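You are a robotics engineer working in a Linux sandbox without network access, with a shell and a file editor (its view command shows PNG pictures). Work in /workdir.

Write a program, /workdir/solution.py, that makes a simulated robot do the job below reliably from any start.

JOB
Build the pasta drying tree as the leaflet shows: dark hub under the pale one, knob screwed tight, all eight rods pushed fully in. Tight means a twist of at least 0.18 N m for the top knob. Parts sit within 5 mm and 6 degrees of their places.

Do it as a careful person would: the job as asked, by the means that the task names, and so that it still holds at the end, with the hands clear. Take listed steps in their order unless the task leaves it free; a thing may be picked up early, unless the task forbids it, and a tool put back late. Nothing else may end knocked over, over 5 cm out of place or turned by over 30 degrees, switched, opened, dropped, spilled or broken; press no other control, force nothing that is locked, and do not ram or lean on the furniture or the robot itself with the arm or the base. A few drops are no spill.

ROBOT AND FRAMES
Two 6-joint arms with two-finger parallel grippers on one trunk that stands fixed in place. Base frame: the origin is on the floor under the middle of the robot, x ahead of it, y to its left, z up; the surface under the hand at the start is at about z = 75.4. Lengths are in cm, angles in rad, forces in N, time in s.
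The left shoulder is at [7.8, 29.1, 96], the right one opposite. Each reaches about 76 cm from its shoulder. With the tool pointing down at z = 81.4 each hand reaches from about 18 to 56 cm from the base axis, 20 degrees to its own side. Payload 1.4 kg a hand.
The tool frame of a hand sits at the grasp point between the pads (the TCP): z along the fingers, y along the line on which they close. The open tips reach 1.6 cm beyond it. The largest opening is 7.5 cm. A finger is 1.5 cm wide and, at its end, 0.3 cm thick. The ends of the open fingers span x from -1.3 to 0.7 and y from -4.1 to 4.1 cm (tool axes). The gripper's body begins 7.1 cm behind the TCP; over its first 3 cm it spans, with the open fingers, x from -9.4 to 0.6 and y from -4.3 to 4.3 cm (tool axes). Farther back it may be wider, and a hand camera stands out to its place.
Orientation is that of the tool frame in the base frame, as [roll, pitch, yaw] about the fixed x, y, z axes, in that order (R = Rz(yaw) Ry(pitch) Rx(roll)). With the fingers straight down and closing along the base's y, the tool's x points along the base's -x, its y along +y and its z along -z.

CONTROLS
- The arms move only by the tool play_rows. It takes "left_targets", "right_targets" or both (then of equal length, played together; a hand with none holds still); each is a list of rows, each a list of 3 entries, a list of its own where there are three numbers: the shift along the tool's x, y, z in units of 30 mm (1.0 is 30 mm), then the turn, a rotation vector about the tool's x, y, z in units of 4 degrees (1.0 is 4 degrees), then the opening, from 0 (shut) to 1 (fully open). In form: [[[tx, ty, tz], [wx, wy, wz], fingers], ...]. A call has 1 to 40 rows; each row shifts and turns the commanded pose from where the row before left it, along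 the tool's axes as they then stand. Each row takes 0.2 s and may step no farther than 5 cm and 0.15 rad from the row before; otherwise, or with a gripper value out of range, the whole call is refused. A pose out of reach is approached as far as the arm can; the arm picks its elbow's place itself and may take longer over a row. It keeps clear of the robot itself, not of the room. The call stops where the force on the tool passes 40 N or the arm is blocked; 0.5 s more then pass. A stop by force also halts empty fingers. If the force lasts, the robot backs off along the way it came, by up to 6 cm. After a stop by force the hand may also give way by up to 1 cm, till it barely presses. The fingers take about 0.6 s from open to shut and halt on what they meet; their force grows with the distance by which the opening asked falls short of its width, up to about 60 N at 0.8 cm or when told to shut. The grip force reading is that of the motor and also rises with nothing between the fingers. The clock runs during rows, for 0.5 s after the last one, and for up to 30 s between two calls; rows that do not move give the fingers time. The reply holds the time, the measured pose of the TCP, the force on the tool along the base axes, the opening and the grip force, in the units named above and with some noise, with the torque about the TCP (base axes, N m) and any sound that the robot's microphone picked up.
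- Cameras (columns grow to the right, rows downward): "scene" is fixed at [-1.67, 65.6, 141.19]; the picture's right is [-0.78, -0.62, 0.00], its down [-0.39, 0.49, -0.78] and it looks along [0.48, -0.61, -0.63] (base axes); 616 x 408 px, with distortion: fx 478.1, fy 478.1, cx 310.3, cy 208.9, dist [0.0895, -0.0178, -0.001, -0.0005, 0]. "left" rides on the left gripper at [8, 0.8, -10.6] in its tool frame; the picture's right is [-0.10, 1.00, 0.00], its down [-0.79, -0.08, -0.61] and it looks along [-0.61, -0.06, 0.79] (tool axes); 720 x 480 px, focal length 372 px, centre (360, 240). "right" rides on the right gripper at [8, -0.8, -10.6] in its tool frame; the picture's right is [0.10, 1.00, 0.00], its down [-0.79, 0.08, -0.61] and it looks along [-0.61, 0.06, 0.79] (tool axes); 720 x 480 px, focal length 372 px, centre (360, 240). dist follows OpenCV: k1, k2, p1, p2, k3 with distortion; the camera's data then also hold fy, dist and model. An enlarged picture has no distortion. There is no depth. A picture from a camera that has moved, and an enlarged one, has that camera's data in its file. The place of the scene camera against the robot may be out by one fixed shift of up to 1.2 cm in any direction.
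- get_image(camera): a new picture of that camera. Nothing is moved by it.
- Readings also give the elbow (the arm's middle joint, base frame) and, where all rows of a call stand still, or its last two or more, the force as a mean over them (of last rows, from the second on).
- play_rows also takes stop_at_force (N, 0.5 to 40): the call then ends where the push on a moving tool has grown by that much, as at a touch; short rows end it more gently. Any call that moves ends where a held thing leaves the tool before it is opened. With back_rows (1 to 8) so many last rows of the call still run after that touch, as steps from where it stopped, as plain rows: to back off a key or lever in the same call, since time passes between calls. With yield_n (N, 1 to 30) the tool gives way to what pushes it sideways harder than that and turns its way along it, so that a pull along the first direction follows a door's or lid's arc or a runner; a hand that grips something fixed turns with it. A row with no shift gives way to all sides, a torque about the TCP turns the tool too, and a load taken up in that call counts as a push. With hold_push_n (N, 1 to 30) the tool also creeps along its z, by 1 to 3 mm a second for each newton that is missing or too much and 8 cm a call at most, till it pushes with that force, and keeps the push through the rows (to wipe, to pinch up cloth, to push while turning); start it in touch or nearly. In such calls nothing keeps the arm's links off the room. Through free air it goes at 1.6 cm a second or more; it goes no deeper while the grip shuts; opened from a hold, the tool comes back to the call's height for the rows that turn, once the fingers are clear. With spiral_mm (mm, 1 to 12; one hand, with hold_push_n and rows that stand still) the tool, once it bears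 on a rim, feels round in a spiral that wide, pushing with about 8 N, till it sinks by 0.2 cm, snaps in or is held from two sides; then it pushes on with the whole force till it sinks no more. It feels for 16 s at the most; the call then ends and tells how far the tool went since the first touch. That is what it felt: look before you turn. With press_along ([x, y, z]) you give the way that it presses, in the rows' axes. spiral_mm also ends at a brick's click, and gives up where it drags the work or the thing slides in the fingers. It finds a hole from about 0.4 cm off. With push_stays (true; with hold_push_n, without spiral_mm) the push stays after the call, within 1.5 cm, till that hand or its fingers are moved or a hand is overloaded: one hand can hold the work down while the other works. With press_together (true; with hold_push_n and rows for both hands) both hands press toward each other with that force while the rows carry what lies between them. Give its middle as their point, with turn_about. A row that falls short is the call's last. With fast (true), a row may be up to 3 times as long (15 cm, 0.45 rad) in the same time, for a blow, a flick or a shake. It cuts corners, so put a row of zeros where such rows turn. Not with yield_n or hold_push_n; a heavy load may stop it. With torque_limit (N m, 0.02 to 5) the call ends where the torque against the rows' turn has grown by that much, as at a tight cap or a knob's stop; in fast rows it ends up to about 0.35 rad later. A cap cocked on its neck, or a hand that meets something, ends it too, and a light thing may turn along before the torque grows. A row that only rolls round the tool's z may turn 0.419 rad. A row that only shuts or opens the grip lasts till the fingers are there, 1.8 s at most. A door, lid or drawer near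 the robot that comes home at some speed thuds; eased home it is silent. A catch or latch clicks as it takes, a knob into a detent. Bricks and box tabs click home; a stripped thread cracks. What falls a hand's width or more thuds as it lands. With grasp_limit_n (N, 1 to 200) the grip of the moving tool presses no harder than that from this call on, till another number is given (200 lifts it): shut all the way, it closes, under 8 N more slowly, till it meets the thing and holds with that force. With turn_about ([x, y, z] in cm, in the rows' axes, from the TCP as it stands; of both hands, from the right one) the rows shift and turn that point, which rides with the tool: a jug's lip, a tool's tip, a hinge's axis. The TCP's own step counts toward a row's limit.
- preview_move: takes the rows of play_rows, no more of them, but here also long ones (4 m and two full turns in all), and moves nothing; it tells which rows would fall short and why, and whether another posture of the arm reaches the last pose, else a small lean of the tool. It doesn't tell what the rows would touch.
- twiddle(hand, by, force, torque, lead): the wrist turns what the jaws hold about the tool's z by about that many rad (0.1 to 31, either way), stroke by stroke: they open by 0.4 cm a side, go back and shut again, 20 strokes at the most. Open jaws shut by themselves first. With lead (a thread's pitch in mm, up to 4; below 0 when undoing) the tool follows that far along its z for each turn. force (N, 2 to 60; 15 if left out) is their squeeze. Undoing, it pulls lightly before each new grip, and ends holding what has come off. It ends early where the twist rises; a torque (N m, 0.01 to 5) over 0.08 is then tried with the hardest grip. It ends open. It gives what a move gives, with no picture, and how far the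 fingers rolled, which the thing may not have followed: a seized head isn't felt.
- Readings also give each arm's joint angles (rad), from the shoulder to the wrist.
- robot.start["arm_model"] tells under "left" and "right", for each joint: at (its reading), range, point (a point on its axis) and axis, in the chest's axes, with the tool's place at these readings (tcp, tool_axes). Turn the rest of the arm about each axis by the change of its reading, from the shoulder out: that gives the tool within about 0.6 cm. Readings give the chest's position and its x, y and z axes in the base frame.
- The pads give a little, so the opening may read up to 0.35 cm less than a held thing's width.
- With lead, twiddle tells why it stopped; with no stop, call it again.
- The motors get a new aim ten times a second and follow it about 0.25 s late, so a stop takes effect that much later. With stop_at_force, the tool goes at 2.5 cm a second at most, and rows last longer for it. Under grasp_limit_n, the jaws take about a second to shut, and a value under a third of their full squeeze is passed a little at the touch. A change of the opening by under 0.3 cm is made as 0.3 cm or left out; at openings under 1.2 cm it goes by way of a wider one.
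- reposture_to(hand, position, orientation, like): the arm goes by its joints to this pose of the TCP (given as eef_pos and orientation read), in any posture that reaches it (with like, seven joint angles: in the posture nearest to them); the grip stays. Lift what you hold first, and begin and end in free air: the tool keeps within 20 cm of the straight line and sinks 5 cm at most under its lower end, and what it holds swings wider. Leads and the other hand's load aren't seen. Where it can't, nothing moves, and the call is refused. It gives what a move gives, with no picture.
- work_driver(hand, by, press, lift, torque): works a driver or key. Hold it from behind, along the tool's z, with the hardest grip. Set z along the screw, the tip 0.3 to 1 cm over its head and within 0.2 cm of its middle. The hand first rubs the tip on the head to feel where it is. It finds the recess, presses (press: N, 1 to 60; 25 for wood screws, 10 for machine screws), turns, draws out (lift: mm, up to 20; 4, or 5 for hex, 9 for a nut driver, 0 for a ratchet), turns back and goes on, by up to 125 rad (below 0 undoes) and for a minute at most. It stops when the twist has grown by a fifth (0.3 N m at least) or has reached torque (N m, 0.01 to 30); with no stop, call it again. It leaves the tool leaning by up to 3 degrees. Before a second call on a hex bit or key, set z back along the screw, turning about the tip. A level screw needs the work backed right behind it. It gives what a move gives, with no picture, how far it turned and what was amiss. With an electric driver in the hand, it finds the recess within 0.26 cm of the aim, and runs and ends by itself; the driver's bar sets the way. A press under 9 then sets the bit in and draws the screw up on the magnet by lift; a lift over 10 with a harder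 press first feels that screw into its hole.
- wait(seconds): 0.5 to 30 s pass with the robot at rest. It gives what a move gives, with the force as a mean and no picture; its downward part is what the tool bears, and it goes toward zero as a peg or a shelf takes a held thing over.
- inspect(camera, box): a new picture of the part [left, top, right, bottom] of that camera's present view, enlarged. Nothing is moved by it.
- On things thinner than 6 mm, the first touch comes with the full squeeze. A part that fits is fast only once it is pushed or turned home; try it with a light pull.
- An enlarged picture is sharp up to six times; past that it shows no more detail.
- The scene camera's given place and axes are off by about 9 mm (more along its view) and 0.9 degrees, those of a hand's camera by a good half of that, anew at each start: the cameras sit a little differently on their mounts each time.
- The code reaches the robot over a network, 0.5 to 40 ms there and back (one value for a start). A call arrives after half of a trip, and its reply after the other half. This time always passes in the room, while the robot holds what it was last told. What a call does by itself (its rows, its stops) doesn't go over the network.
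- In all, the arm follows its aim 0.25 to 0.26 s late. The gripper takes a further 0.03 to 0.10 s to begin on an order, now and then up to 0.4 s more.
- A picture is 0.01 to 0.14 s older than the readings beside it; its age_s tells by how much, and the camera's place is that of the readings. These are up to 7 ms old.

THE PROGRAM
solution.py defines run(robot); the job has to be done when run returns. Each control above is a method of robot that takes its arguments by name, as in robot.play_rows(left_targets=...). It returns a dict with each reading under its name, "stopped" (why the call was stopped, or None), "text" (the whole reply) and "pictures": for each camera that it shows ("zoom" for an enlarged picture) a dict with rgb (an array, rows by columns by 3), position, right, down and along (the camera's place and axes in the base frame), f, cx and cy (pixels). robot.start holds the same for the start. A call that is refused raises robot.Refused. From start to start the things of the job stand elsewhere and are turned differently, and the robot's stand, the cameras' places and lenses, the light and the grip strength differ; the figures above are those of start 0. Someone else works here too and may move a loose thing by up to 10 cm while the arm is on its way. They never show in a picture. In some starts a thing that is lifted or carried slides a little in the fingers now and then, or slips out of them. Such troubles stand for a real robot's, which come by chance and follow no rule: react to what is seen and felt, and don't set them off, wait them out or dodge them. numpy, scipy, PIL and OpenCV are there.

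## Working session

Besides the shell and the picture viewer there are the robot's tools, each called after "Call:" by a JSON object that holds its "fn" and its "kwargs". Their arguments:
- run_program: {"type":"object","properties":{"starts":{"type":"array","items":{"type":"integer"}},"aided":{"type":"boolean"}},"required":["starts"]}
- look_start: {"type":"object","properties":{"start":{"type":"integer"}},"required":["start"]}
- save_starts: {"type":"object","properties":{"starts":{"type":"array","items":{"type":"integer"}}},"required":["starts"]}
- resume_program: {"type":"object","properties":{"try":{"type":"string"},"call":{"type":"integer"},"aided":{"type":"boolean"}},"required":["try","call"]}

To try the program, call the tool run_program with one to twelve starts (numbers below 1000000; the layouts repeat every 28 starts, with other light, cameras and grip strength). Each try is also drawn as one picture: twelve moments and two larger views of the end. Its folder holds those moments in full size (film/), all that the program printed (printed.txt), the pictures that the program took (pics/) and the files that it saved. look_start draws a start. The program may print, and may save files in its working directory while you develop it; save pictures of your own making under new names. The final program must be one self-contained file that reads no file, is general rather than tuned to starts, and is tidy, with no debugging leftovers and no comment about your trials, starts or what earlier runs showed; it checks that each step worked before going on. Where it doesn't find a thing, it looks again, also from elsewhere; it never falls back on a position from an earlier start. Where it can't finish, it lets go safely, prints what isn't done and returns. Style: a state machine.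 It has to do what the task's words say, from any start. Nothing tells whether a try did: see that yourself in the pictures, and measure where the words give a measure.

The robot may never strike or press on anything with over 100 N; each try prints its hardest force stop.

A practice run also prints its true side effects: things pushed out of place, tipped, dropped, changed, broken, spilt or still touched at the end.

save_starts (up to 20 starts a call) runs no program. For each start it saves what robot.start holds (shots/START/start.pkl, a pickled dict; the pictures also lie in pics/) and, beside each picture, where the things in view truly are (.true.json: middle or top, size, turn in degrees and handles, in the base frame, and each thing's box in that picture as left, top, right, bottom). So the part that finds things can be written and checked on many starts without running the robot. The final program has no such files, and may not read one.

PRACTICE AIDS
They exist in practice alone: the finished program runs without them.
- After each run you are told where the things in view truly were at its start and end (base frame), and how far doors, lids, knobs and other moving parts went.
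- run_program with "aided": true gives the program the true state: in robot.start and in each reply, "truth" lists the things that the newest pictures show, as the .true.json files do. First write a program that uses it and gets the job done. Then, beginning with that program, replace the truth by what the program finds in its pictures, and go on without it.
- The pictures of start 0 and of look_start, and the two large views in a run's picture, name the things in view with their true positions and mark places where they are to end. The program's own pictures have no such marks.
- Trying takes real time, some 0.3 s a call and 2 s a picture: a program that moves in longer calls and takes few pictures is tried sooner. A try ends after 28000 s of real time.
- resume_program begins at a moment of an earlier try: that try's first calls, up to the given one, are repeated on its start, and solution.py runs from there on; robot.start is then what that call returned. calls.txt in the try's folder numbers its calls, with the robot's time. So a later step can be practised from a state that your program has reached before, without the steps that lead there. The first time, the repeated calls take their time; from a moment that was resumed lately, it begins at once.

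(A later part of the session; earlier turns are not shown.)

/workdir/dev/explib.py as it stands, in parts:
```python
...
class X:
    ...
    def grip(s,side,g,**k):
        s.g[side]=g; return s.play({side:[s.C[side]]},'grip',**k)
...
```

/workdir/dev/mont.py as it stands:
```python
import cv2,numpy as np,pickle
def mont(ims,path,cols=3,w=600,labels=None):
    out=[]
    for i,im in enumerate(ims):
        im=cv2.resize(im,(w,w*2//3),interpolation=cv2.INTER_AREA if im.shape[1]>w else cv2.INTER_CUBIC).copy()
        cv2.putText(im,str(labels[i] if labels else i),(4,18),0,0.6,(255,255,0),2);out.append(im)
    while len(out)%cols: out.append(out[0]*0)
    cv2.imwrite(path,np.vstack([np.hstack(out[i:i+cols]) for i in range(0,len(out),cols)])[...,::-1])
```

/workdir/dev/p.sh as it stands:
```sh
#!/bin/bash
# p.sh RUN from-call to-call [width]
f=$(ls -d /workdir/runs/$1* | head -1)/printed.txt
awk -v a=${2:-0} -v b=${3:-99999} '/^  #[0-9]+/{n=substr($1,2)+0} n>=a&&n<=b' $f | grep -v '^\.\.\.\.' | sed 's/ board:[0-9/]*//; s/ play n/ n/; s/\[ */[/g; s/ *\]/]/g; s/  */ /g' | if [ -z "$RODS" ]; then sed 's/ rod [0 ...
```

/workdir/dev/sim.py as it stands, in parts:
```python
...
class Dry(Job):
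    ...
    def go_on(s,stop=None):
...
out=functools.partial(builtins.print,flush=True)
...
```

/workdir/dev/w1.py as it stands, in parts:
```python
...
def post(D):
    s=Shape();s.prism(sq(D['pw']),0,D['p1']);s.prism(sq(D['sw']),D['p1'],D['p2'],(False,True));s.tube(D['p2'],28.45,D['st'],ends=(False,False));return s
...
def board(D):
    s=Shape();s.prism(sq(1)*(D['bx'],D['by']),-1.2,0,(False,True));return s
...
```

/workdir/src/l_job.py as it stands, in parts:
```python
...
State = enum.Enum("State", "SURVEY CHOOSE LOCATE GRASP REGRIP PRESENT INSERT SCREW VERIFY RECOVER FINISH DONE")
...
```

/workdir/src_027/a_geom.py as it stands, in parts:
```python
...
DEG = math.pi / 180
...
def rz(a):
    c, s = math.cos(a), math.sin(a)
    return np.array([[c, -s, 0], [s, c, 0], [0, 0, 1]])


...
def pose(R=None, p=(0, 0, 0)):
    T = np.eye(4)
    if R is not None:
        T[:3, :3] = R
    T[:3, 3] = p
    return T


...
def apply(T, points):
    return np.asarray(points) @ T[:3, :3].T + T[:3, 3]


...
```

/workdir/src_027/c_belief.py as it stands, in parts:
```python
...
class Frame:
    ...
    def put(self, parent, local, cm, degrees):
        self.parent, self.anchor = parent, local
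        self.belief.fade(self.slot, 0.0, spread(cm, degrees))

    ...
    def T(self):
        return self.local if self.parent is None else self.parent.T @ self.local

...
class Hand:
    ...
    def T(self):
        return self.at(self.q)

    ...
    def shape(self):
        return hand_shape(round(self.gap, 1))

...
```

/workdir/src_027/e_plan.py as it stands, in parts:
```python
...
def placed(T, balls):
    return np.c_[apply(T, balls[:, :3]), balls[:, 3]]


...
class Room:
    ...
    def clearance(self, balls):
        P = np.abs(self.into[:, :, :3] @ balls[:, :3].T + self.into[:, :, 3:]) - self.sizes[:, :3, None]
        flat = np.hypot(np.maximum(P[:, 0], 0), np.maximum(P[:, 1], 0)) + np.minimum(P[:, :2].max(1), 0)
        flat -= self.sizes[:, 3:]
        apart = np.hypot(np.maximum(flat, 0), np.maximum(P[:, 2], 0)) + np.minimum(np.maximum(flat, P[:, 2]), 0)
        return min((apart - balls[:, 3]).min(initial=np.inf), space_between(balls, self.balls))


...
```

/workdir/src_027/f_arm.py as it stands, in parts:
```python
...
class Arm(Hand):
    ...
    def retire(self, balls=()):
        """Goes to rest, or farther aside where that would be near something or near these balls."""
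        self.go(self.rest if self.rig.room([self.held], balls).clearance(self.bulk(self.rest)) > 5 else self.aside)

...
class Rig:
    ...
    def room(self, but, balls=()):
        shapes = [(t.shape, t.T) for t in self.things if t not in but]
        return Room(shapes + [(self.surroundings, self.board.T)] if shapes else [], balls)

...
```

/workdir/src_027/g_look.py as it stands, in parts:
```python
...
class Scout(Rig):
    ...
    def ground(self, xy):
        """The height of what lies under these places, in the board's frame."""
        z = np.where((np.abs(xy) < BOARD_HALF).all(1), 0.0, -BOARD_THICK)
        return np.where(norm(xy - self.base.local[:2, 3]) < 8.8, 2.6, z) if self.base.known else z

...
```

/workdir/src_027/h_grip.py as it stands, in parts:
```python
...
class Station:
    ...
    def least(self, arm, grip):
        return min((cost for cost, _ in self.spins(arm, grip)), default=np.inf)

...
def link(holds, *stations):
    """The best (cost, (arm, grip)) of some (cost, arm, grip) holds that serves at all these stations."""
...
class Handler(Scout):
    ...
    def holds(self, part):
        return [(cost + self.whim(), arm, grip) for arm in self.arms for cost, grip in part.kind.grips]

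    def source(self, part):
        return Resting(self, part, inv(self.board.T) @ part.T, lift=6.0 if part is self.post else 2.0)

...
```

```bash
cd /workdir; dev/p.sh 028_start131 45 80 230; echo ------; dev/p.sh 028_start141 24 52 230
```

```text
 #45 t123.9 R n26 p[48.06 -33.04 91.61] F[-1.8 -0.9 1.3] M[0.03 0.08 0.02] g3.7 0 
 #46 look right f372 hand[0.34 -0.26 -0.67 0.53 0.44 -0.31] post:149/153 | post[1.31 0.69 0.21 0.56 -0.4 1.54]
 #47 t128.2 R n18 p[52.92 -33.02 90.53] F[-1. 0.1 -3.2] M[-0.04 -0.12 0.03] g3.7 0 
 #48 t129.1 R n1 p[52.93 -33.04 90.52] F[0.1 -0.9 0.5] M[0.06 0.03 -0.02] g1.72 51 {'grasp_limit_n': 200} 
> take post right z[0.97 0.02 -0.25]
 #49 t131.3 R n8 p[53.05 -33.03 96.6] F[1.9 0.4 -4.] M[0. -0.1 -0.01] g1.72 51 
== PRESENT post call 49 t131 wall 284
 #50 look right f372 hand[0. 0. 0. 0. 0. 0.] post:76/78 | post[0.1 -0.1 0.01 -0.24 -1.36 -0.57]
 #51 t132.4 R n1 p[53.06 -33.02 96.99] F[-0.5 0.6 0.3] M[0.05 0.07 -0.02] g3.02 0 
 #52 t134.0 L wait n0 p[46.3 32.45 89.1] F[-2.6 -0.2 -1.2] M[0.02 0.03 0.03] g7.5 0 {'seconds': 1.0} 
 #52 t134.0 R wait n0 p[53.06 -33.02 97.04] F[-0.5 -0.5 -1.1] M[0.02 0.06 -0.04] g3.02 0 {'seconds': 1.0} 
 #53 t134.9 R n1 p[53.11 -33.07 97.07] F[-0.2 -0.5 0.2] M[-0.01 -0.14 0.05] g1.72 51 {'grasp_limit_n': 200} 
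 #54 t136.4 L wait n0 p[46.32 32.44 89.1] F[-1.7 -0.6 0.7] M[-0.04 0.02 0.] g7.5 0 {'seconds': 1.0} 
 #54 t136.4 R wait n0 p[53.11 -33.06 97.07] F[-0.3 -0.3 0.2] M[0. -0.1 0.] g1.72 51 {'seconds': 1.0} 
!! DROPPED post 0.0 from [53.49 -33.19 83.18] [([52.0, -34.0, 90.8], -90.0, 0)]
 #56 t137.2 R repo n0 p[53.1 -33.08 97.06] F[-0.9 0. -0.1] M[0. -0.03 -0.05] g1.72 51 
!! TROUBLE PRESENT a move was cut short: dropped
PRESENT: a move was cut short: dropped
== RECOVER post call 56 t137 wall 296 T:post[52.0,-34.0,90.8]y-90t0 dark[52.0,21.0,78.0]y-90t0 pale[52.0,30.5,78.0]y-90t0 knob[56.0,-27.3,78.2]y47t0 base[43.0,-2.0,78.9]y-90t0
 #57 t138.7 L wait n0 p[46.32 32.42 89.1] F[-1.7 1.2 -0.1] M[0.01 0.03 -0.02] g7.5 0 {'seconds': 1.0} 
 #57 t138.7 R wait n0 p[53.1 -33.08 97.07] F[0.6 0.2 0.3] M[0. -0.01 0.01] g1.72 51 {'seconds': 1.0} 
 #58 t139.4 R repo n0 p[53.1 -33.08 97.07] F[0.4 0.2 0.4] M[0.03 -0.01 -0.02] g1.72 51 
 #59 t140.1 L repo n0 p[46.33 32.43 89.12] F[0.2 -0.1 -0.5] M[0.01 0.04 -0.02] g7.5 0 
 #60 t143.1 L n12 p[26.32 31.55 100.74] F[0.9 1.2 1.2] M[0. -0.02 -0.02] g7.5 0 
 #61 look left f935 hand[0.03 -0.01 0.04 0.11 0.08 0.05] base:199/212 dark hub:57/62 | base[0.02 -0.09 0.03 -0.09 -0.11 0.35]
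== PRESENT post call 61 t143 wall 312
 #62 look right f372 hand[0. 0. 0. 0. 0. 0.] post:91/92 | post[0.15 0.12 -0.06 -0.56 -0.61 0.13]
 #63 t146.8 R n13 p[44.17 -5.91 97.21] F[0.7 -12. -1.1] M[0.84 -0.32 0.48] g1.75 51 
 #64 look right f372 hand[-0. -0. 0. 0. 0. 0.] post:77/86 | post[0.27 -0.68 0.02 -2.62 -1.24 0.23] base(NO)[0. 0. -0. 0. 0. 0.]
 #65 t150.6 L n15 p[41.65 10.89 91.35] F[-8.3 0.5 -1.8] M[0.03 -0.06 0.05] g7.5 0 
 #66 look left f694 hand[0.24 0.05 -0.03 0.19 -0.01 0.26] base:60/265 post:85/91 knob:8/25 | base(NO)[-0.19 -0.04 0.14 0.05 -0.02 0.31] post[-0.63 0.76 -1.84 2.6 1.07 1.73]
 #67 look scene f1671 hand[-0.09 0.04 -0.01 0.03 0.05 -0.05] base:35/252 post:120/123 | base(NO)[0. -0. -0.01 0.08 -0. 0.02] post[-0.19 -0.23 -1.81 0.26 0.09 0.28]
 #68 t160.3 L n7 p[36.2 15.81 94.27] F[3.7 -0.1 0.6] M[-0.03 -0.01 -0.09] g7.5 0 
 #69 look left f800 hand[0.46 0.18 0.2 0.16 -0.08 0.36] base:45/283 post:86/86 knob:2/30 | base(NO)[-0.17 0. 0.44 0.16 -0.04 0.36] post[-0.09 -0.02 0.12 -0.09 -0.26 0.63]
 #70 look scene f1671 hand[-0.01 0.01 0. 0.01 0.01 -0.] base:34/252 post:121/122 | base(NO)[-0. 0. -0. 0.01 0. 0.] post[0.16 -0.13 0.39 0.12 -0.31 0.35]
 #71 t169.6 L n8 p[34.92 9.56 89.61] F[5.7 -1.3 -0.1] M[0.06 0.06 -0.06] g7.5 0 
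 #72 look left f736 hand[-0.55 -0.01 -0.21 -0.06 -1.01 -0.24] base:40/215 post:109/110 knob:0/10 | base(NO)[0.26 0.28 -0.8 0.47 -0.87 -0.27] post[0.07 0.31 -0.03 0.51 -0.98 -0.1]
 #73 look scene f1671 hand[-0. 0. 0. 0. 0. 0.] base:36/251 post:119/123 | base(NO)[0. 0. -0. 0. -0. 0.] post[-0.02 0.04 -1. 0.02 0.01 0.08]
!! TROUBLE PRESENT the post could not be lined up
PRESENT: the post could not be lined up
== RECOVER post call 73 t170 wall 439 T:post[43.7,-7.1,90.9]y-95t3 dark[48.8,46.9,78.0]y-95t0 pale[49.7,56.4,78.0]y-95t0 knob[48.3,-1.5,78.2]y42t0 base[37.7,24.9,78.9]y-95t0
 #74 t178.1 L wait n0 p[34.95 9.47 90.04] F[1.4 0.7 0.5] M[-0.01 0.01 -0.05] g7.5 0 {'seconds': 1.0} 
 #74 t178.1 R wait n0 p[43.96 -5.95 96.9] F[-0.1 -11.5 -0.4] M[0.78 -0.26 0.34] g1.75 52 {'seconds': 1.0} 
 #75 t178.8 R repo n0 p[44.03 -6.19 96.96] F[3.1 2.8 -0.3] M[0.18 0.08 0.22] g1.75 51 
 #76 t179.6 L repo n0 p[34.96 9.47 90.02] F[-0.3 0.6 -0.8] M[0.02 0.01 0.] g7.5 0 
 #77 t182.5 L n12 p[26.32 31.43 100.51] F[1.2 -0.5 -0.4] M[-0.04 -0.03 -0.03] g7.5 0 
 #78 look left f937 hand[0.12 -0.05 0.04 0.15 0.31 0.19] base:33/215 post:14/16 dark hub:5/48 | base(NO)[0.13 -0.36 0.15 -0.32 -0.06 0.22]
 #79 look right f372 hand[-0.02 -0.14 -0.07 0.04 -0. 0.01] post:58/68 | base(NO)[0.13 -0.08 -0.05 0.01 -0.01 0.04]
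 #80 look scene f1671 hand[0. 0. -0.01 0. -0. 0.] base:37/251 post:114/117 | base(NO)[0. -0. -0.01 -0. -0. 0.01]
== LOCATE base call 80 t182 wall 483
------
 #24 t73.8 R n1 p[56.6 -29.67 90.76] F[-1.2 0.1 0.4] M[0.04 -0.01 -0.04] g1.73 54 {'grasp_limit_n': 200} 
> take post right z[0.97 -0.01 -0.24]
 #25 t76.0 R n8 p[56.63 -29.65 96.7] F[-0.5 -0.1 -3.3] M[0.04 -0.1 0.02] g1.73 54 
== PRESENT post call 25 t76 wall 182
 #26 look right f372 hand[0. 0. 0. 0. 0. 0.] post:86/86 | post[-0.06 0.02 -0. 0.13 -0.44 -0.1]
 #27 t79.7 L n15 p[27.03 30.76 101.82] F[2.7 -3. 2.5] M[0.03 -0.05 0.1] g7.49 0 
 #28 t80.7 R n1 p[56.77 -29.62 97.08] F[0.6 -0.3 -1.2] M[0.02 0.03 0.03] g3.02 0 
 #29 t82.2 L wait n0 p[27.01 30.82 101.82] F[1.1 -1.3 1.4] M[0.02 -0.03 0.06] g7.49 0 {'seconds': 1.0} 
 #29 t82.2 R wait n0 p[56.78 -29.62 97.09] F[0.6 0.4 -0.8] M[0.04 0.01 0.] g3.02 0 {'seconds': 1.0} 
 #30 t83.1 R n1 p[56.8 -29.65 97.13] F[0.1 0.6 -0.3] M[-0.04 -0.05 0.01] g1.73 54 {'grasp_limit_n': 200} 
 #31 t84.7 L wait n0 p[27.01 30.83 101.81] F[1.2 -0.7 1.4] M[0.02 -0.04 0.] g7.49 0 {'seconds': 1.0} 
 #31 t84.7 R wait n0 p[56.8 -29.65 97.13] F[0.8 1. 0.5] M[0.01 -0.04 0.] g1.73 54 {'seconds': 1.0} 
!! DROPPED post 0.0 from [56.87 -29.62 83.14] [([57.0, -29.1, 90.8], -90.0, 0)]
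 #33 t85.4 R repo n0 p[56.78 -29.66 97.1] F[0.7 0.2 -0.7] M[0.01 0.06 0.01] g1.73 54 
!! TROUBLE PRESENT a move was cut short: dropped
PRESENT: a move was cut short: dropped
== RECOVER post call 33 t85 wall 198 T:post[57.0,-29.1,90.8]y-90t0 dark[57.0,26.0,78.0]y-90t0 pale[57.0,35.5,78.0]y-90t0 knob[56.1,-23.6,78.2]y-109t0 base[48.0,3.0,78.9]y-90t0
 #34 t87.0 L wait n0 p[27. 30.82 101.8] F[0.9 -1. 0.5] M[0.03 -0.01 0.03] g7.49 0 {'seconds': 1.0} 
 #34 t87.0 R wait n0 p[56.78 -29.66 97.09] F[0.3 -0.1 -0.1] M[0. 0.06 -0.03] g1.73 54 {'seconds': 1.0} 
 #35 t87.7 R repo n0 p[56.78 -29.66 97.09] F[1. -0.8 0.8] M[-0.01 0.02 -0.03] g1.73 54 
 #36 t88.4 L repo n0 p[27. 30.83 101.8] F[0.6 -0.5 0.9] M[-0.03 0.03 0.01] g7.49 0 
 #37 t89.2 L n1 p[26.96 30.88 101.69] F[2.4 -1.4 3.1] M[0.03 0.05 0.05] g7.49 0 
 #38 look left f1066 hand[-0. -0.01 -0.02 0.01 0.03 -0.03] base:284/304 | base[0.07 0.05 -0.02 -0. -0.08 0.17]
== PRESENT post call 38 t89 wall 209
 #39 look right f372 hand[0. 0. 0. 0. 0. 0.] post:89/89 | post[-0.16 -0.02 -0. -0.04 0.35 -0.07]
 #40 t92.8 R n13 p[49.44 -2.32 97.42] F[-0.1 -14.9 -0.8] M[0.85 -0.39 0.82] g1.75 54 
 #41 look right f372 hand[-0. 0. 0. 0. 0. 0.] post:86/114 | post[0.87 0.05 -0.04 0.5 -8.05 -0.13] base(NO)[0. -0. -0. 0. 0. 0.]
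 #42 t97.7 L n17 p[49.12 14.11 91.92] F[8. -0.2 0.5] M[0.05 0.12 0.04] g7.49 0 
 #43 look left f694 hand[0.47 -0.12 0.18 0.78 1.4 1.58] base:55/287 post:72/76 knob:4/32 | base(NO)[0.4 -0.55 0.72 -1.29 0.51 1.76] post[-0.96 -0.66 -0.22 -2.2 7.96 5.21]
 #44 look scene f2200 hand[-0.24 0.41 -0.2 -1.22 0.03 -0.11] base:7/53 post:29/43 dark hub:14/54 | base(NO)[1.96 -2.89 2.46 -0.93 -0.8 -0.06] post[2.39 -1.81 2.38 0.07 -1.14 0.41]
 #45 t109.9 L n18 p[31.71 13.33 92.04] F[2.7 0. 0.8] M[0.09 0.05 -0.07] g7.49 0 
 #46 look left f796 hand[0.47 0.07 -0.35 -0.01 0.33 -0.15] base:66/258 post:112/113 knob:6/31 | base(NO)[0.52 -0.34 0.31 -0.08 -0.39 -0.06] post[0.12 -1.12 -2.38 -0.58 -0.06 0.19]
 #47 look scene f2200 hand[0.49 0.6 0.23 0.17 -0.13 -0.26] base:17/130 post:26/41 dark hub:10/54 | base(NO)[0.06 0.11 0.25 0.17 0.04 -0.28] post[-0.05 0.15 0.27 0.21 0.05 -0.14]
 #48 t119.1 L n11 p[40.52 18.5 94.76] F[-5.2 -1.3 -1.7] M[-0.02 -0.05 0.07] g7.49 0 
 #49 look left f792 hand[0.01 -0.16 -0.06 0.3 -0.28 0.11] base:57/273 post:95/96 knob:2/13 | base(NO)[0.22 0.17 -0.14 0.32 0.03 0.26] post[0.33 0.11 -0.15 0.42 0.36 0.44]
 #50 look scene f2200 hand[0.05 0.28 0.12 0.09 -0.02 -0.03] base:4/34 post:22/37 dark hub:10/54 | base(NO)[-0.05 0.05 0.1 0.07 0.05 -0.04] post[0.03 0.01 0.1 0.07 -0.02 0.02]
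!! TROUBLE PRESENT the post could not be lined up
PRESENT: the post could not be lined up
== RECOVER post call 50 t119 wall 337 T:post[49.1,-2.6,90.9]y-94t3 dark[52.9,51.5,78.0]y-94t0 pale[53.6,60.9,78.0]y-94t0 knob[48.5,2.2,78.2]y-113t0 base[42.3,29.3,78.9]y-94t0
 #51 t127.2 L wait n0 p[40.43 18.47 94.87] F[-2.9 0.4 -1.4] M[0.03 -0.02 0.04] g7.49 0 {'seconds': 1.0} 
 #51 t127.2 R wait n0 p[49.1 -1.94 96.37] F[0. -13.2 0.3] M[0.78 -0.2 0.71] g1.75 54 {'seconds': 1.0} 
 #52 t128.0 R repo n0 p[49.17 -2.34 96.31] F[2.3 -0.3 -0.5] M[0.39 0.19 0.55] g1.75 54 
```

```bash
cd /workdir; cat dev/all.sh; cat dev/ed.py; sed -n '/def shaft_end/,/^    def [a-z_]*(self, [a-z]/p' src/d_vision.py | head -60
```

```text
#!/bin/bash
# all.sh "[layouts A]" "[layouts B]" seed
cd /workdir/dev; (timeout 575 python3 sim.py "$1" $3 > /tmp/s1.txt 2>&1 &  timeout 575 python3 sim.py "$2" $3 > /tmp/s2.txt 2>&1; wait)
cut -c1-${W:-220} /tmp/s1.txt /tmp/s2.txt | grep -E 'LAY|TROUBLE|SELF-[1-9]|LIMIT|NO|UNSEEN|Error|\[[0-9]{2}s|d0.[12][0-9]!? (push|seat)'
def sub(f,a,b):
    f=f if '/' in f else __import__('glob').glob(f'/workdir/src/{f}_*.py')[0]
    s=open(f).read();assert a in s,(f,a);open(f,'w').write(s.replace(a,b,1))
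def between(f,a,b,new):
    """replaces from the start of a up to (not including) b"""
    f=f if '/' in f else __import__('glob').glob(f'/workdir/src/{f}_*.py')[0]
    s=open(f).read();i=s.index(a);j=s.index(b,i+1) if b else len(s);open(f,'w').write(s[:i]+new+s[j:])
    def shaft_end(self, thing, things):
        """A point on the clearest end of a shaft's silhouette, how much farther along the axis it shows, and the doubt of that."""
        (bare, girth), others = thing.shape.shaft, [t for t in things if t is not thing]
        eye, score, ends = apply(inv(thing.T), self.T[:3, 3]), -0.3 * np.minimum(np.abs(SLIPS), 1), []
        for z, outward in bare:
            facing = max(0.0, outward * (eye[2] - z) / norm(eye[:2]))
            rim = girth[girth @ unit(eye[:2]) * (-1 if facing else 1) > 0.55 * norm(girth)]
            clarity, seen = self.breaks(apply(thing.T, np.stack([level(rim, z + outward * s) for s in SLIPS], 1)), others)
            face = np.zeros(5 + round(2 * facing * girth.max() / SLIP_STEP))
            score += (clarity - 0.35 * seen - np.r_[face, np.cumsum(clarity ** 4)][:len(SLIPS)])[::outward]
            ends.append((clarity[::outward], np.r_[rim.mean(0), z]))
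        best, odds = score.argmax(), np.exp(10 * (score - score.max()))
        clarity, point = max(ends, key=lambda end: end[0][best])
        doubt = math.sqrt(np.average((SLIPS - SLIPS[best]) ** 2, weights=odds * (odds > 0.05)))
        before, after = [self.backing(thing.shape, thing.T @ shift(z=slip), others) for slip in (0, SLIPS[best])]
        return (point, SLIPS[best], doubt) if clarity[best] > 0.4 and doubt < 0.6 and after > before - 8 else None


class Fit:
    """A tentative change of the belief that lays the things' edges on those of a picture."""

    def __init__(self, belief, view, things, others=()):
```

```bash
cd /workdir; cat src/j_knob.py src/k_rods.py
```

```text
# ---------------------------------------------------------------- screwing the knob down

TIGHT = 0.3
KNOB_RISE, THREAD_TURNS, MOST_TURNS = 0.6, 6.0, 11.0
ROW_TURN = 7.5


def knob_grip(azimuth, tilt):
    """The tool's pose in the frame of the knob on its stud, in degrees."""
    return pose(rz(azimuth * DEG)) @ pinch(tilt, 0.2, 0.6)


class Screwer(Fitter):
    """Turns the knob stroke by stroke, with the hand swinging round the post."""

    turns = 0.0

    def sweep(self, arm, tilt):
        """The longest clockwise run of grips on the knob that the hand can go through."""
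        ahead = math.atan2(*-apply(inv(self.knob.T), arm.foot[:3, 3])[1::-1]) / DEG
        room, gap = self.room([self.knob]), jaw_gap(self.knob)
        grips = [knob_grip(ahead + turn, tilt) for turn in np.arange(130, -131, -ROW_TURN)]
        runs = itertools.groupby(grips, lambda grip: ease(arm, room, [self.knob.T @ grip], gap) < 1.1)
        return max((list(run) for fine, run in runs if fine), key=len, default=[])[:19]

    def reach_for_knob(self, arm, grip):
        """Stands the open hand before the knob and finds the top of the tree from there."""
        self.stand_before(arm, self.knob, grip)
        self.see_top(arm)

    def see_top(self, arm):
        if not self.look(arm, self.knob, *self.hubs, around=[]):
            raise Trouble("the top of the tree is not where it was")

    def swing(self, arm, grips, newtons=0.0):
        """Takes the hand through these grips on the knob, bearing down with that force."""
        postures = arm.postures([self.knob.T @ grip for grip in grips])
        commands = [c + arm.strain(q, -newtons * UP, self.knob.T[:3, 3]) for c, q in zip(arm.led(postures), postures)]
        arm.play(commands + commands[-1:])

    def stroke(self, arm, grips):
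        """Turns the knob through these grips, in short steps near the end.

        Returns how many grips are left over, and the twist if that has stayed high for two steps.
        """
        self.clasp(arm, self.knob, grips[0], 42 if self.turns < THREAD_TURNS + 1.5 else 60)
        left, firm = grips[1:], []
        while left and len(firm) < 2:
            count = 1 if firm else 2 if self.turns > THREAD_TURNS - 1 else 6
            self.swing(arm, left[:count], 1.5)
            self.turns += len(left[:count]) * ROW_TURN / 360
            twist = arm.reading("torque")[2]
            left, firm = left[count:], firm + [twist] if twist > TIGHT else []
        self.let_go(arm, jaw_gap(self.knob))
        return len(left), max(firm) if len(firm) == 2 else None

    def screw_down(self):
        sweeps = [(arm, self.sweep(arm, tilt)) for arm in self.arms for tilt in range(46, 92, 6)]
        arm, grips = max(sweeps, key=lambda sweep: len(sweep[1]) - 3 * self.whim())
        if len(grips) < 5:
            raise Trouble("no hand has room to turn the knob")
        self.other(arm).retire()
        now = len(grips) // 2
        self.reach_for_knob(arm, grips[now])
        arm.slide(self.knob.T @ grips[now])
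        for count in itertools.count():
            reached = [k for k, grip in enumerate(grips) if arm.posture(self.knob.T @ grip, 0.03) is not None] or [now]
            first, last = reached[0], reached[-1]
            self.swing(arm, grips[first:np.clip(now, first, last) + 1][::-1])
            left, tight = self.stroke(arm, grips[first:last + 1])
            now = last - left
            if tight or count % 3 == 0 or self.turns > THREAD_TURNS:
                self.base.loosen((0.1, 0.1, 0), (0, 0, 5 if self.turns > THREAD_TURNS - 1 else 0.5))
                height = KNOB_RISE * max(0.0, 1 - self.turns / THREAD_TURNS)
                self.knob.put(self.post, self.knob.seat @ shift(z=height), (0.02, 0.02, 0.15), 0.5 * self.knob.kind.turns)
                self.sway()
                self.see_top(arm)
            if tight:
                print(f"the knob is tightened with {tight:.2f} N m")
                return self.draw_back(arm)
            if self.turns > MOST_TURNS:
                self.turns = 0.0
                raise Trouble("the knob turns and turns")


# ---------------------------------------------------------------- pressing the rods in

HOLES = [pose(rz(k * 90 * DEG)) @ pose(ry(90 * DEG), (HUB_HALF - HOLE_DEPTH + ROD_HALF, 0, 0)) for k in range(4)]
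LEAST_PUSH, USUAL_PUSH, MOST_PUSH = 14, 18, 26
UNREAD_GIVE, FINGERTIP_GRIP, ROD_FACETS = 0.045, 1.05, 12


class Socket(Station):
    """A rod's hole. A grip there has to bear the push, and to leave the other hand room to hold the knob against it."""

    def __init__(self, rig, rod, T, lift):
        super().__init__(rig, rod, T, lift)
        self.push = -T[:3, 2], apply(T, rod.kind.tip)
        self.counter = T[:3, 2] * rod.host.seat[2, 3] / rig.knob.seat[2, 3], rig.knob.T[:3, 3]
        self.braces = {arm: sorted(self.knob_holds(rig.other(arm)), key=lambda brace: brace[0]) for arm in rig.arms}

    def burden(self, arm, q, load):
        """What it costs to exert a (force, point) load for each newton of push, and the posture to command for it."""
        wind = arm.strain(q, *load)
        return np.abs(wind).max() / DEG + cramp(q + USUAL_PUSH * wind) / 2, q + USUAL_PUSH * wind

    def knob_holds(self, holder):
        """For each way to hold the knob: its cost, its grip, the arm's bulk and its bulk as commanded."""
        knob, gap = self.rig.knob, jaw_gap(self.rig.knob)
        room = self.rig.room([self.part, knob], placed(self.T, self.part.shape.balls))
        for grip in itertools.starmap(knob_grip, itertools.product(range(0, 360, 6), range(46, 92, 9))):
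            poses = [knob.T @ grip, knob.T @ grip @ shift(z=-STANDOFF)]
            cost = ease(holder, room, poses, gap) + self.rig.whim()
            if cost < np.inf:
                postures = holder.postures(poses)
                burden, wound = self.burden(holder, postures[0], self.counter)
                bulk = np.vstack([holder.balls(q, gap) for q in postures])
                yield cost + burden, (grip, bulk, read_balls(holder.side, wound))

    def brace(self, arm, q):
        """The best (cost, grip) by which the other hand holds the knob while this arm pushes at q."""
        bulk, read = arm.balls(q, jaw_gap(self.part)), read_balls(arm.side, self.burden(arm, q, self.push)[1])

        def whole_cost(cost, option):
            grip, other_bulk, other_read = option
            space = min(space_between(read, other_read) + 0.5, space_between(bulk, other_bulk) - 1.5)
            return (cost + 0.4 * max(0.0, 2.0 - space), grip) if space > 0 else NOTHING
        return cheapest(self.braces[arm], whole_cost)

    def toll(self, arm, tool, q):
        """The burden of both arms, and a price for a rod whose facets would stand askew to those of the hole."""
        askew = math.sin(ROD_FACETS / 2 * math.asin(np.clip(tool[2, 1], -1, 1))) ** 2
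        return self.burden(arm, q, self.push)[0] + self.braces[arm][0][0] + askew if self.braces[arm] else np.inf

    def cost(self, arm, tool):
        cost = super().cost(arm, tool) if norm(apply(inv(self.T), tool[:3, 3])[:2]) < FINGERTIP_GRIP else np.inf
        return cost + self.brace(arm, arm.posture(tool))[0] - self.braces[arm][0][0] if cost < np.inf else cost


class Presser(Screwer):
    """Presses a rod home while the other hand holds the knob, since the tree would tip under the push."""

    push_limit = USUAL_PUSH

    def target(self, part):
        sort = Socket if part.kind is ROD else Station
        return sort(self, part, part.home, part.home[:3, 2] * (part.depth + HOVER))

    def next_rod(self):
        """Gives a loose rod the next hole: those of the dark hub first, far ones before near ones."""
        used = [rod for rod in self.rods if rod.fitted]
        hub = self.hubs[len(used) // 4]
        holes = [T for T in HOLES if not any(rod.host is hub and np.array_equal(rod.seat, T) for rod in used)]
        hole = max(holes, key=lambda T: (hub.T @ T)[0, 2])
        loose = {rod: rod.T[1, 3] - hub.T[1, 3] if rod.known else 0.0 for rod in self.rods if rod not in used}
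        side = (hub.T @ hole)[1, 2] + 0.2 * np.sign(list(loose.values())).sum()
        rod = min(loose, key=lambda rod: (loose[rod] * side <= 0, abs(loose[rod])))
        rod.assign(hub, hole, HOLE_DEPTH)
        return rod

    def squeeze(self, arm, rod, socket):
        """Pushes harder and harder, against the other hand, till the rod is home. Returns how far out it stays."""
        holder = self.other(arm)
        held, start, force, left = holder.q.copy(), holder.T[:3, 3], 0, np.inf

        def ramp(end, rows):
            q, = arm.postures([self.tool_for(rod, rod.height - 0.2 * (end > 0))])
            forces = [*np.linspace(force, end, rows + 1)[1:], end, end]
            return {a: [a.command(p) + f * a.strain(p, *load) for f in forces]
                    for a, p, load in ((arm, q, socket.push), (holder, held, socket.counter))}

        while force < self.push_limit and self.in_reach(ramp(force + 2, 3)):
            self.play(ramp(force + 2, 3))
            force, before, yielded = force + 2, left, holder.T[:3, 3] - start
            left = rod.height + yielded @ socket.push[0] + UNREAD_GIVE * force
            if norm(yielded) > 1.8 or force >= LEAST_PUSH + 6 * self.failures and left < 0.4 and before - left < 0.08:
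                break
        self.play(ramp(0, force // 2 + 2))
        return left

    def press(self, arm, rod):
        holder, socket = self.other(arm), self.target(rod)
        _, grip = socket.brace(arm, arm.postures([self.tool_for(rod, 0.0)])[0])
        if grip is None:
            raise Trouble("the other hand has no room to hold the knob")
        self.feed(arm, rod, 1.5, 0.5, rod.depth, until=0.75)
        self.sway(1.5)
        self.reach_for_knob(holder, grip)
        self.clasp(holder, self.knob, grip)
        self.sway()
        self.see_top(holder)
        left = self.squeeze(arm, rod, socket)
        if left > 0.4:
            self.push_limit = MOST_PUSH
        if left > 1.2:
            self.back_out(arm, rod)
            raise Trouble(f"the {rod.name} does not go into its hole")
        self.let_go(holder, jaw_gap(self.knob))
        self.release(arm, rod.host, 0.1, 1)
        self.draw_back(holder)
```

```bash
cd /workdir; cat dev/sim.py | cut -c1-260; cat dev/lib.py | head -30 | cut -c1-200; grep -h -i -E "moved|someone" runs/02[4-7]*/*.txt | grep -v printed | head
```

```text
"""Offline dry run of the state machine: ideal arms, perfect pictures. sim.py LAYOUTS [seed] [first rod only...]"""
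from lib import *
import traceback
true_mount=lambda side,p:camera_mount(side)
def desc(T):
    z=T[:3,2];az=math.atan2(z[1],z[0])/DEG;t=math.acos(-z[2])/DEG;r=rotvec(aim(az,t).T@T[:3,:3])[2]/DEG
    return f"az{az:.0f}t{t:.0f}r{r:.0f}"
class Bot:
    class Refused(Exception): pass
    def preview_move(s,**k): return dict(text='')
    def get_image(s,camera): return s.start
    def inspect(s,camera,box):
        p=dict(s.start['pictures'][camera]);p.pop('dist',None);k=p['rgb'].shape[1]/(box[2]-box[0])
        p.update(f=p['f']*k,cx=(p['cx']-box[0])*k,cy=(p['cy']-box[1])*k);return dict(pictures=dict(zoom=p))
View.peaks=lambda s,uv,n,reach:(np.zeros((len(uv),1)),np.full((len(uv),1),.85))
def breaks(s,points,things):
    seen=minimum_filter1d(s.sees(points.reshape(-1,3),things,.35).reshape(points.shape[:2]),7).sum(0)>=3;return seen*(SLIPS==0)*1.,seen
View.breaks=breaks
VERB=os.environ.get('V')
class Dry(Job):
    def __init__(s,n,seed,yaw=0):
        b=Bot();b.start=pickle.load(open(f'/workdir/shots/{n}/start.pkl','rb'));s.TR={t['name']:t for f in glob.glob(f'/workdir/shots/{n}/pics/*.true.json') for t in json.load(open(f))['things']}
        super().__init__(b);s.reply=dict(s.reply);s.clock=0;s.pics=0;s.n=n;s.loaded=False;s.yaw=yaw;s.line='';s.worst=9
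        r=np.random.default_rng(seed*100+n)
        if seed:
            for a in s.arms: s.belief.x[a.joints.start:a.joints.start+6]=r.normal(size=6)*np.array([1,1.7,2,2,2,3])*DEG
        s.TR.setdefault('marble base',dict(centre={24:(58,3,0),16:(53,8,0),27:(53,8,0)}.get(n)));bx,by,_=s.TR['marble base']['centre'];s.true_board=shift(bx-1,by,76.6);k=s.TR.get('top knob',dict(centre=[bx+5,by-14,78.2],tilt=0));t=k['tilt']
        R=np.eye(3) if t<5 else rx(t*DEG) if t<60 else ry(90*DEG)
        s.places={s.base:pose(rz(yaw*DEG),(1,0,0)),s.post:STAND,s.hubs[0]:shift(10,23,1.4),s.hubs[1]:shift(10,32.5,1.4),s.knob:inv(s.true_board)@pose(R,k['centre']),**dict(zip(s.rods,NOTCHES))}
        s.solid=Room([(s.board.shape,s.true_board),(s.surroundings,s.true_board)]+[(p.shape,s.true_board@T) for p,T in s.places.items()])
    def call(s,control,**k): s.clock+=.5
    def play(s,commands,**o):
        commands=s.spaced(commands);n=max(map(len,commands.values()));s.clock+=.5+.2*n
        for i in range(n):
            for a,Q in commands.items():
                d=offset(fk(a.side,a.aimed),fk(a.side,Q[i]));assert norm(d[:3])<=5 and norm(d[3:])<=.15,('row',d)
                a.aimed=Q[i]
                if leeway(Q[i])<-.03: s.say(f'LIMIT{leeway(Q[i]):.2f}')
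                if not s.board.known: s.worst=min(s.worst,s.solid.clearance(a.balls(Q[i])))
            c=space_between(*[read_balls(a.side,a.aimed) for a in s.arms])
            if c<-.9: s.say(f'SELF{c:.1f}')
        for a,Q in commands.items():
            if not s.loaded: a.bias*=0;a.turn_to(2*Q[-1]-a.command(Q[-1]))
            a.gap=a.opening*OPENING or (s.knob if a.held is None and s.arm or s.part is s.knob else s.part).kind.width-.1
            s.reply[a.side+'_torque']=[0,0,.4*(s.turns>6)]
    def say(s,t):
        if not s.line.endswith(t): s.line+=' '+t
    def find_board(s,views):
        s.board.put(None,s.true_board,(2.5,2.5,.4),(.05,.05,3));s.say(f'clear{s.worst:.1f}')
        for p,T in s.places.items(): p.put(s.board,T,.05,.5*p.kind.turns)
        for v in views: s.examine(v)
        return True
    def spot(s,views,part,*a,**k):
        if not part.known: s.set_down(part,s.places[part])
        s.set_down(part,part.local);ok=s.examine(views[-1],part)
        if not ok and a: s.say('UNSEEN '+part.name)
        return True
    def view(s,*a,**k): s.pics+=1;return super().view(*a,**k)
    def examine(s,view,*targets):
        f=Fit(s.belief,view,s.things);f.refine((1,));f.undo();f.commit()
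        if VERB: print('     look',getattr(view.frame,'side','scene'),f'{view.f:.0f}',{t.name:n for t,n in f.sought.items() if t in targets})
        seen=[t for t in targets if f.sought.get(t,0)>=10]
        for t in seen: s.place_lengthwise(view,t)
        return seen
    def feed(s,arm,part,newtons,step,bottom,until=-.2):
        h=.7 if part.kind is ROD else KNOB_RISE*(part is s.knob);arm.slide(s.tool_for(part,h));s.clock+=part.depth/step*1.2+4
    def squeeze(s,arm,rod,socket):
        arm.slide(s.tool_for(rod,0));s.loaded=True;s.say(f'push {arm.side[0]} {desc(arm.T)} z{apply(inv(rod.local),(0,0,0))[2]:.0f} hold {desc(s.other(arm).T)}')
        s.failures+=1;super().squeeze(arm,rod,socket);s.failures-=1;s.loaded=False;return 0
    def approach(s,arm,part,tol):
        ok=super().approach(arm,part,tol);s.say(f'd{norm(part.doubt()):.2f}'+('' if ok else '!'));return ok
    def take(s,arm,part,grip): super().take(arm,part,grip);s.say(f'take {arm.side[0]} {desc(arm.T)}')
    def lay_down(s,arm,stop): super().lay_down(arm,stop);s.say(f'LAY{stop.T[:2,3]}')
    def stroke(s,arm,grips):
        if s.turns==0: s.say(f'screw {arm.side[0]} {len(grips)} {desc(arm.T)}')
        return super().stroke(arm,grips)
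    def seen_in_seat(s,part):
        p=s.pics;ok=super().seen_in_seat(part);s.say(f'seat{s.pics-p}'+(f' {part.doubt_of_height():.2f}' if ok else 'NO'));return ok
    def go_on(s,stop=None):
        state=State.SURVEY;t0=t1=time.process_time();bad=0
        while state is not State.DONE and state is not State.FINISH and bad<8:
            if stop and stop(s,state): return state
            try:
                was=state;state=getattr(s,state.name.lower())()
                if was is State.VERIFY and state is State.CHOOSE:
                    d=s.part.home[:3,2];out(f' {s.part.name[:6]:6s}'+(f'{math.atan2(d[1],d[0])/DEG:5.0f}' if s.part.kind is ROD else '')+s.line+f' [{time.process_time()-t1:.0f}s]');s.line='';t1=time.process_time()
            except Trouble as e: s.say(f'TROUBLE({state.name}: {e})');s.failures+=1;s.retries+=1;bad+=1;state=State.RECOVER
        out(f'LAYOUT {s.n} {s.TR["marble base"]["centre"][:2]} {state.name} {s.line} troubles {bad} clock {s.clock:.0f} pics {s.pics} cpu {time.process_time()-t0:.0f}')
import builtins
out=functools.partial(builtins.print,flush=True)
import lib;lib.print=lambda *a:None;lib.true_mount=true_mount
if __name__=='__main__':
    for n in eval(sys.argv[1]):
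        try: Dry(n,int(sys.argv[2]),float(os.environ.get('YAW',0))).go_on()
        except Exception: traceback.print_exc()
import pickle,json,sys,glob,time,os
os.environ.setdefault('OMP_NUM_THREADS','1');os.environ.setdefault('OPENBLAS_NUM_THREADS','1')
sys.path.insert(0,'/workdir/dev')
for _f in sorted(glob.glob('/workdir/src/[a-w]_*.py')): exec(compile(open(_f).read(),_f,'exec'),globals())
from mont import mont
np.set_printoptions(precision=2,suppress=True,linewidth=200)
def overlay(fit,scale=1):
    view=fit.view
    im=cv2.resize(view.rgb,None,fx=scale,fy=scale,interpolation=cv2.INTER_CUBIC).copy()
    for _,uv,n in fit.outlines(fit.things):
        if not len(uv): continue
        w,wt=view.peaks(uv,n,3); ok=(wt*(abs(w)<1.5)).max(1)>0.4
        for (u,v),o in zip(uv,ok): cv2.circle(im,(int(((u+.5)*scale-.5)*16),int(((v+.5)*scale-.5)*16)),20,(0,255,0) if o else (255,0,0),-1,cv2.LINE_AA,4)
    return im
def dg(d): return np.r_[d[:3],d[3:]/DEG]
!! TROUBLE INSERT the robot refused: row 1 steps farther than a row can; nothing moved
INSERT: the robot refused: row 1 steps farther than a row can; nothing moved
!! TROUBLE INSERT the robot refused: row 1 steps farther than a row can; nothing moved
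INSERT: the robot refused: row 1 steps farther than a row can; nothing moved
!! TROUBLE INSERT the robot refused: row 1 steps farther than a row can; nothing moved
INSERT: the robot refused: row 1 steps farther than a row can; nothing moved
!! TROUBLE INSERT the robot refused: row 1 steps farther than a row can; nothing moved
INSERT: the robot refused: row 1 steps farther than a row can; nothing moved
!! TROUBLE INSERT the robot refused: row 1 steps farther than a row can; nothing moved
INSERT: the robot refused: row 1 steps farther than a row can; nothing moved
```

```bash
cd /workdir/dev; cat > t50.py <<'E'
"""How often a moved or dropped small part has no grip. t50.py LAYOUTS radius lying"""
from sim import *
def test(n,radius,lying_too,N=24):
    g=Dry(n,1);g.go_on(lambda s,st:st is State.CHOOSE and s.post.fitted);r=np.random.default_rng(n);line=f'L{n} {g.TR["marble base"]["centre"][:2]}'
    for a in g.arms: a.retire()
    for p in g.small:
        home=p.local;bad=[];k=0
        while k<N:
            xy=home[:2,3]+radius*np.sqrt(r.random())*rz(r.uniform(0,7))[:2,0]
            R=rz(r.uniform(0,7))@(p.kind.rests[r.integers(len(p.kind.rests))] if lying_too else home[:3,:3] if abs(home[2,2])>.99 or abs(home[2,2])<.1 else np.eye(3))
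            z=g.ground(xy[None])[0];L=pose(R,(*xy,z+np.ptp(p.shape.corners@R[2])/2)-R@p.kind.middle)
            if np.ptp(g.ground(apply(L,p.shape.corners)[:,:2]))>0 or xy[0]<-17 or abs(xy[1])>43: continue
            if g.room([p]).clearance(placed(g.board.T@L,p.shape.balls)+(0,0,.1,0))<-0.02: continue
            k+=1;p.put(g.board,L,.05,.5);ok=None
            for f in (0,3):
                g.failures=f;src=g.source(p)
                if link(g.holds(p),src)[1]: ok=f;break
            if ok is None:
                reach=any(src.least(a,gr)<np.inf for _,a,gr in g.holds(p))
                bad.append(f'({p.T[0,3]:.0f},{p.T[1,3]:.0f}|{xy[0]:.0f},{xy[1]:.0f} y{math.atan2(R[1,0]+R[1,2],R[0,0]+R[0,2])/DEG%90:.0f}{"L" if abs(R[2,2])<.5 else "U" if R[2,2]<0 else ""}{"c" if reach else "r"})')
        line+=f'\n  {p.name} {len(bad)}/{N} '+' '.join(bad[:6]);g.failures=0
        p.put(p.host,p.seat,.05,.5);p.fitted=True
    out(line)
for n in eval(sys.argv[1]): test(n,float(sys.argv[2]),int(sys.argv[3]))
E
(timeout 560 python3 t50.py "[0,1,2,4,11,15]" 10 0 > /tmp/s1.txt 2>&1 & timeout 560 python3 t50.py "[16,27,17,21,24,26]" 10 0 > /tmp/s2.txt 2>&1; wait); cat /tmp/s1.txt /tmp/s2.txt | grep -v '^ post\|^ base' | cut -c1-200
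```

```text
L0 [48.0, 8.0]
  dark hub 2/24 (51,36|4,28 y67c) (67,33|20,25 y30c)
  pale hub 0/24 
  knob 0/24 
L1 [48.0, 3.0]
  dark hub 1/24 (66,27|19,24 y32c)
  pale hub 0/24 
  knob 0/24 
L2 [43.0, -7.0]
  dark hub 0/24 
  pale hub 0/24 
  knob 13/24 (67,-24|25,-17 y76Lc) (66,-21|24,-14 y35Lc) (67,-29|25,-23 y68Lc) (68,-31|26,-24 y61Lc) (68,-25|26,-18 y34Lc) (70,-24|28,-17 y80Lc)
L4 [38.0, -2.0]
  dark hub 1/24 (57,22|20,24 y27c)
  pale hub 0/24 
  knob 11/24 (59,-25|22,-23 y2Lc) (62,-25|25,-23 y4Lc) (62,-25|25,-23 y60Lc) (51,-32|14,-30 y1Lc) (65,-23|28,-21 y57Lc) (60,-25|23,-23 y45Lc)
L11 [38.0, -7.0]
  dark hub 0/24 
  pale hub 0/24 
  knob 0/24 
L15 [43.0, 13.0]
  dark hub 0/24 
  pale hub 0/24 
  knob 0/24 
L16 [53.0, 8.0]
  dark hub 0/24 
  pale hub 0/24 
  knob 2/24 (75,-17|23,-25 y50c) (76,-14|24,-22 y1c)
L27 [53.0, 8.0]
  dark hub 0/24 
  pale hub 2/24 (58,49|6,41 y18c) (72,42|20,34 y71c)
  knob 15/24 (71,-7|19,-15 y28Lc) (70,-4|18,-12 y79Lc) (78,-9|26,-17 y1Lr) (64,-11|12,-19 y36Lc) (77,-16|25,-24 y52Lc) (74,-20|22,-28 y32Lc)
L17 [43.0, 3.0]
  dark hub 0/24 
  pale hub 0/24 
  knob 0/24 
L21 [48.0, 13.0]
  dark hub 0/24 
  pale hub 0/24 
  knob 5/24 (72,-2|25,-15 y82c) (67,-10|20,-23 y35c) (72,-7|25,-20 y46c) (71,-7|24,-20 y11c) (72,-3|25,-16 y30c)
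L24 (58, 3)
  dark hub 2/24 (76,28|19,25 y52c) (66,29|9,26 y84c)
  pale hub 1/24 (77,36|20,33 y81c)
  knob 0/24 
L26 [38.0, 3.0]
  dark hub 0/24 
  pale hub 0/24 
  knob 0/24 
```

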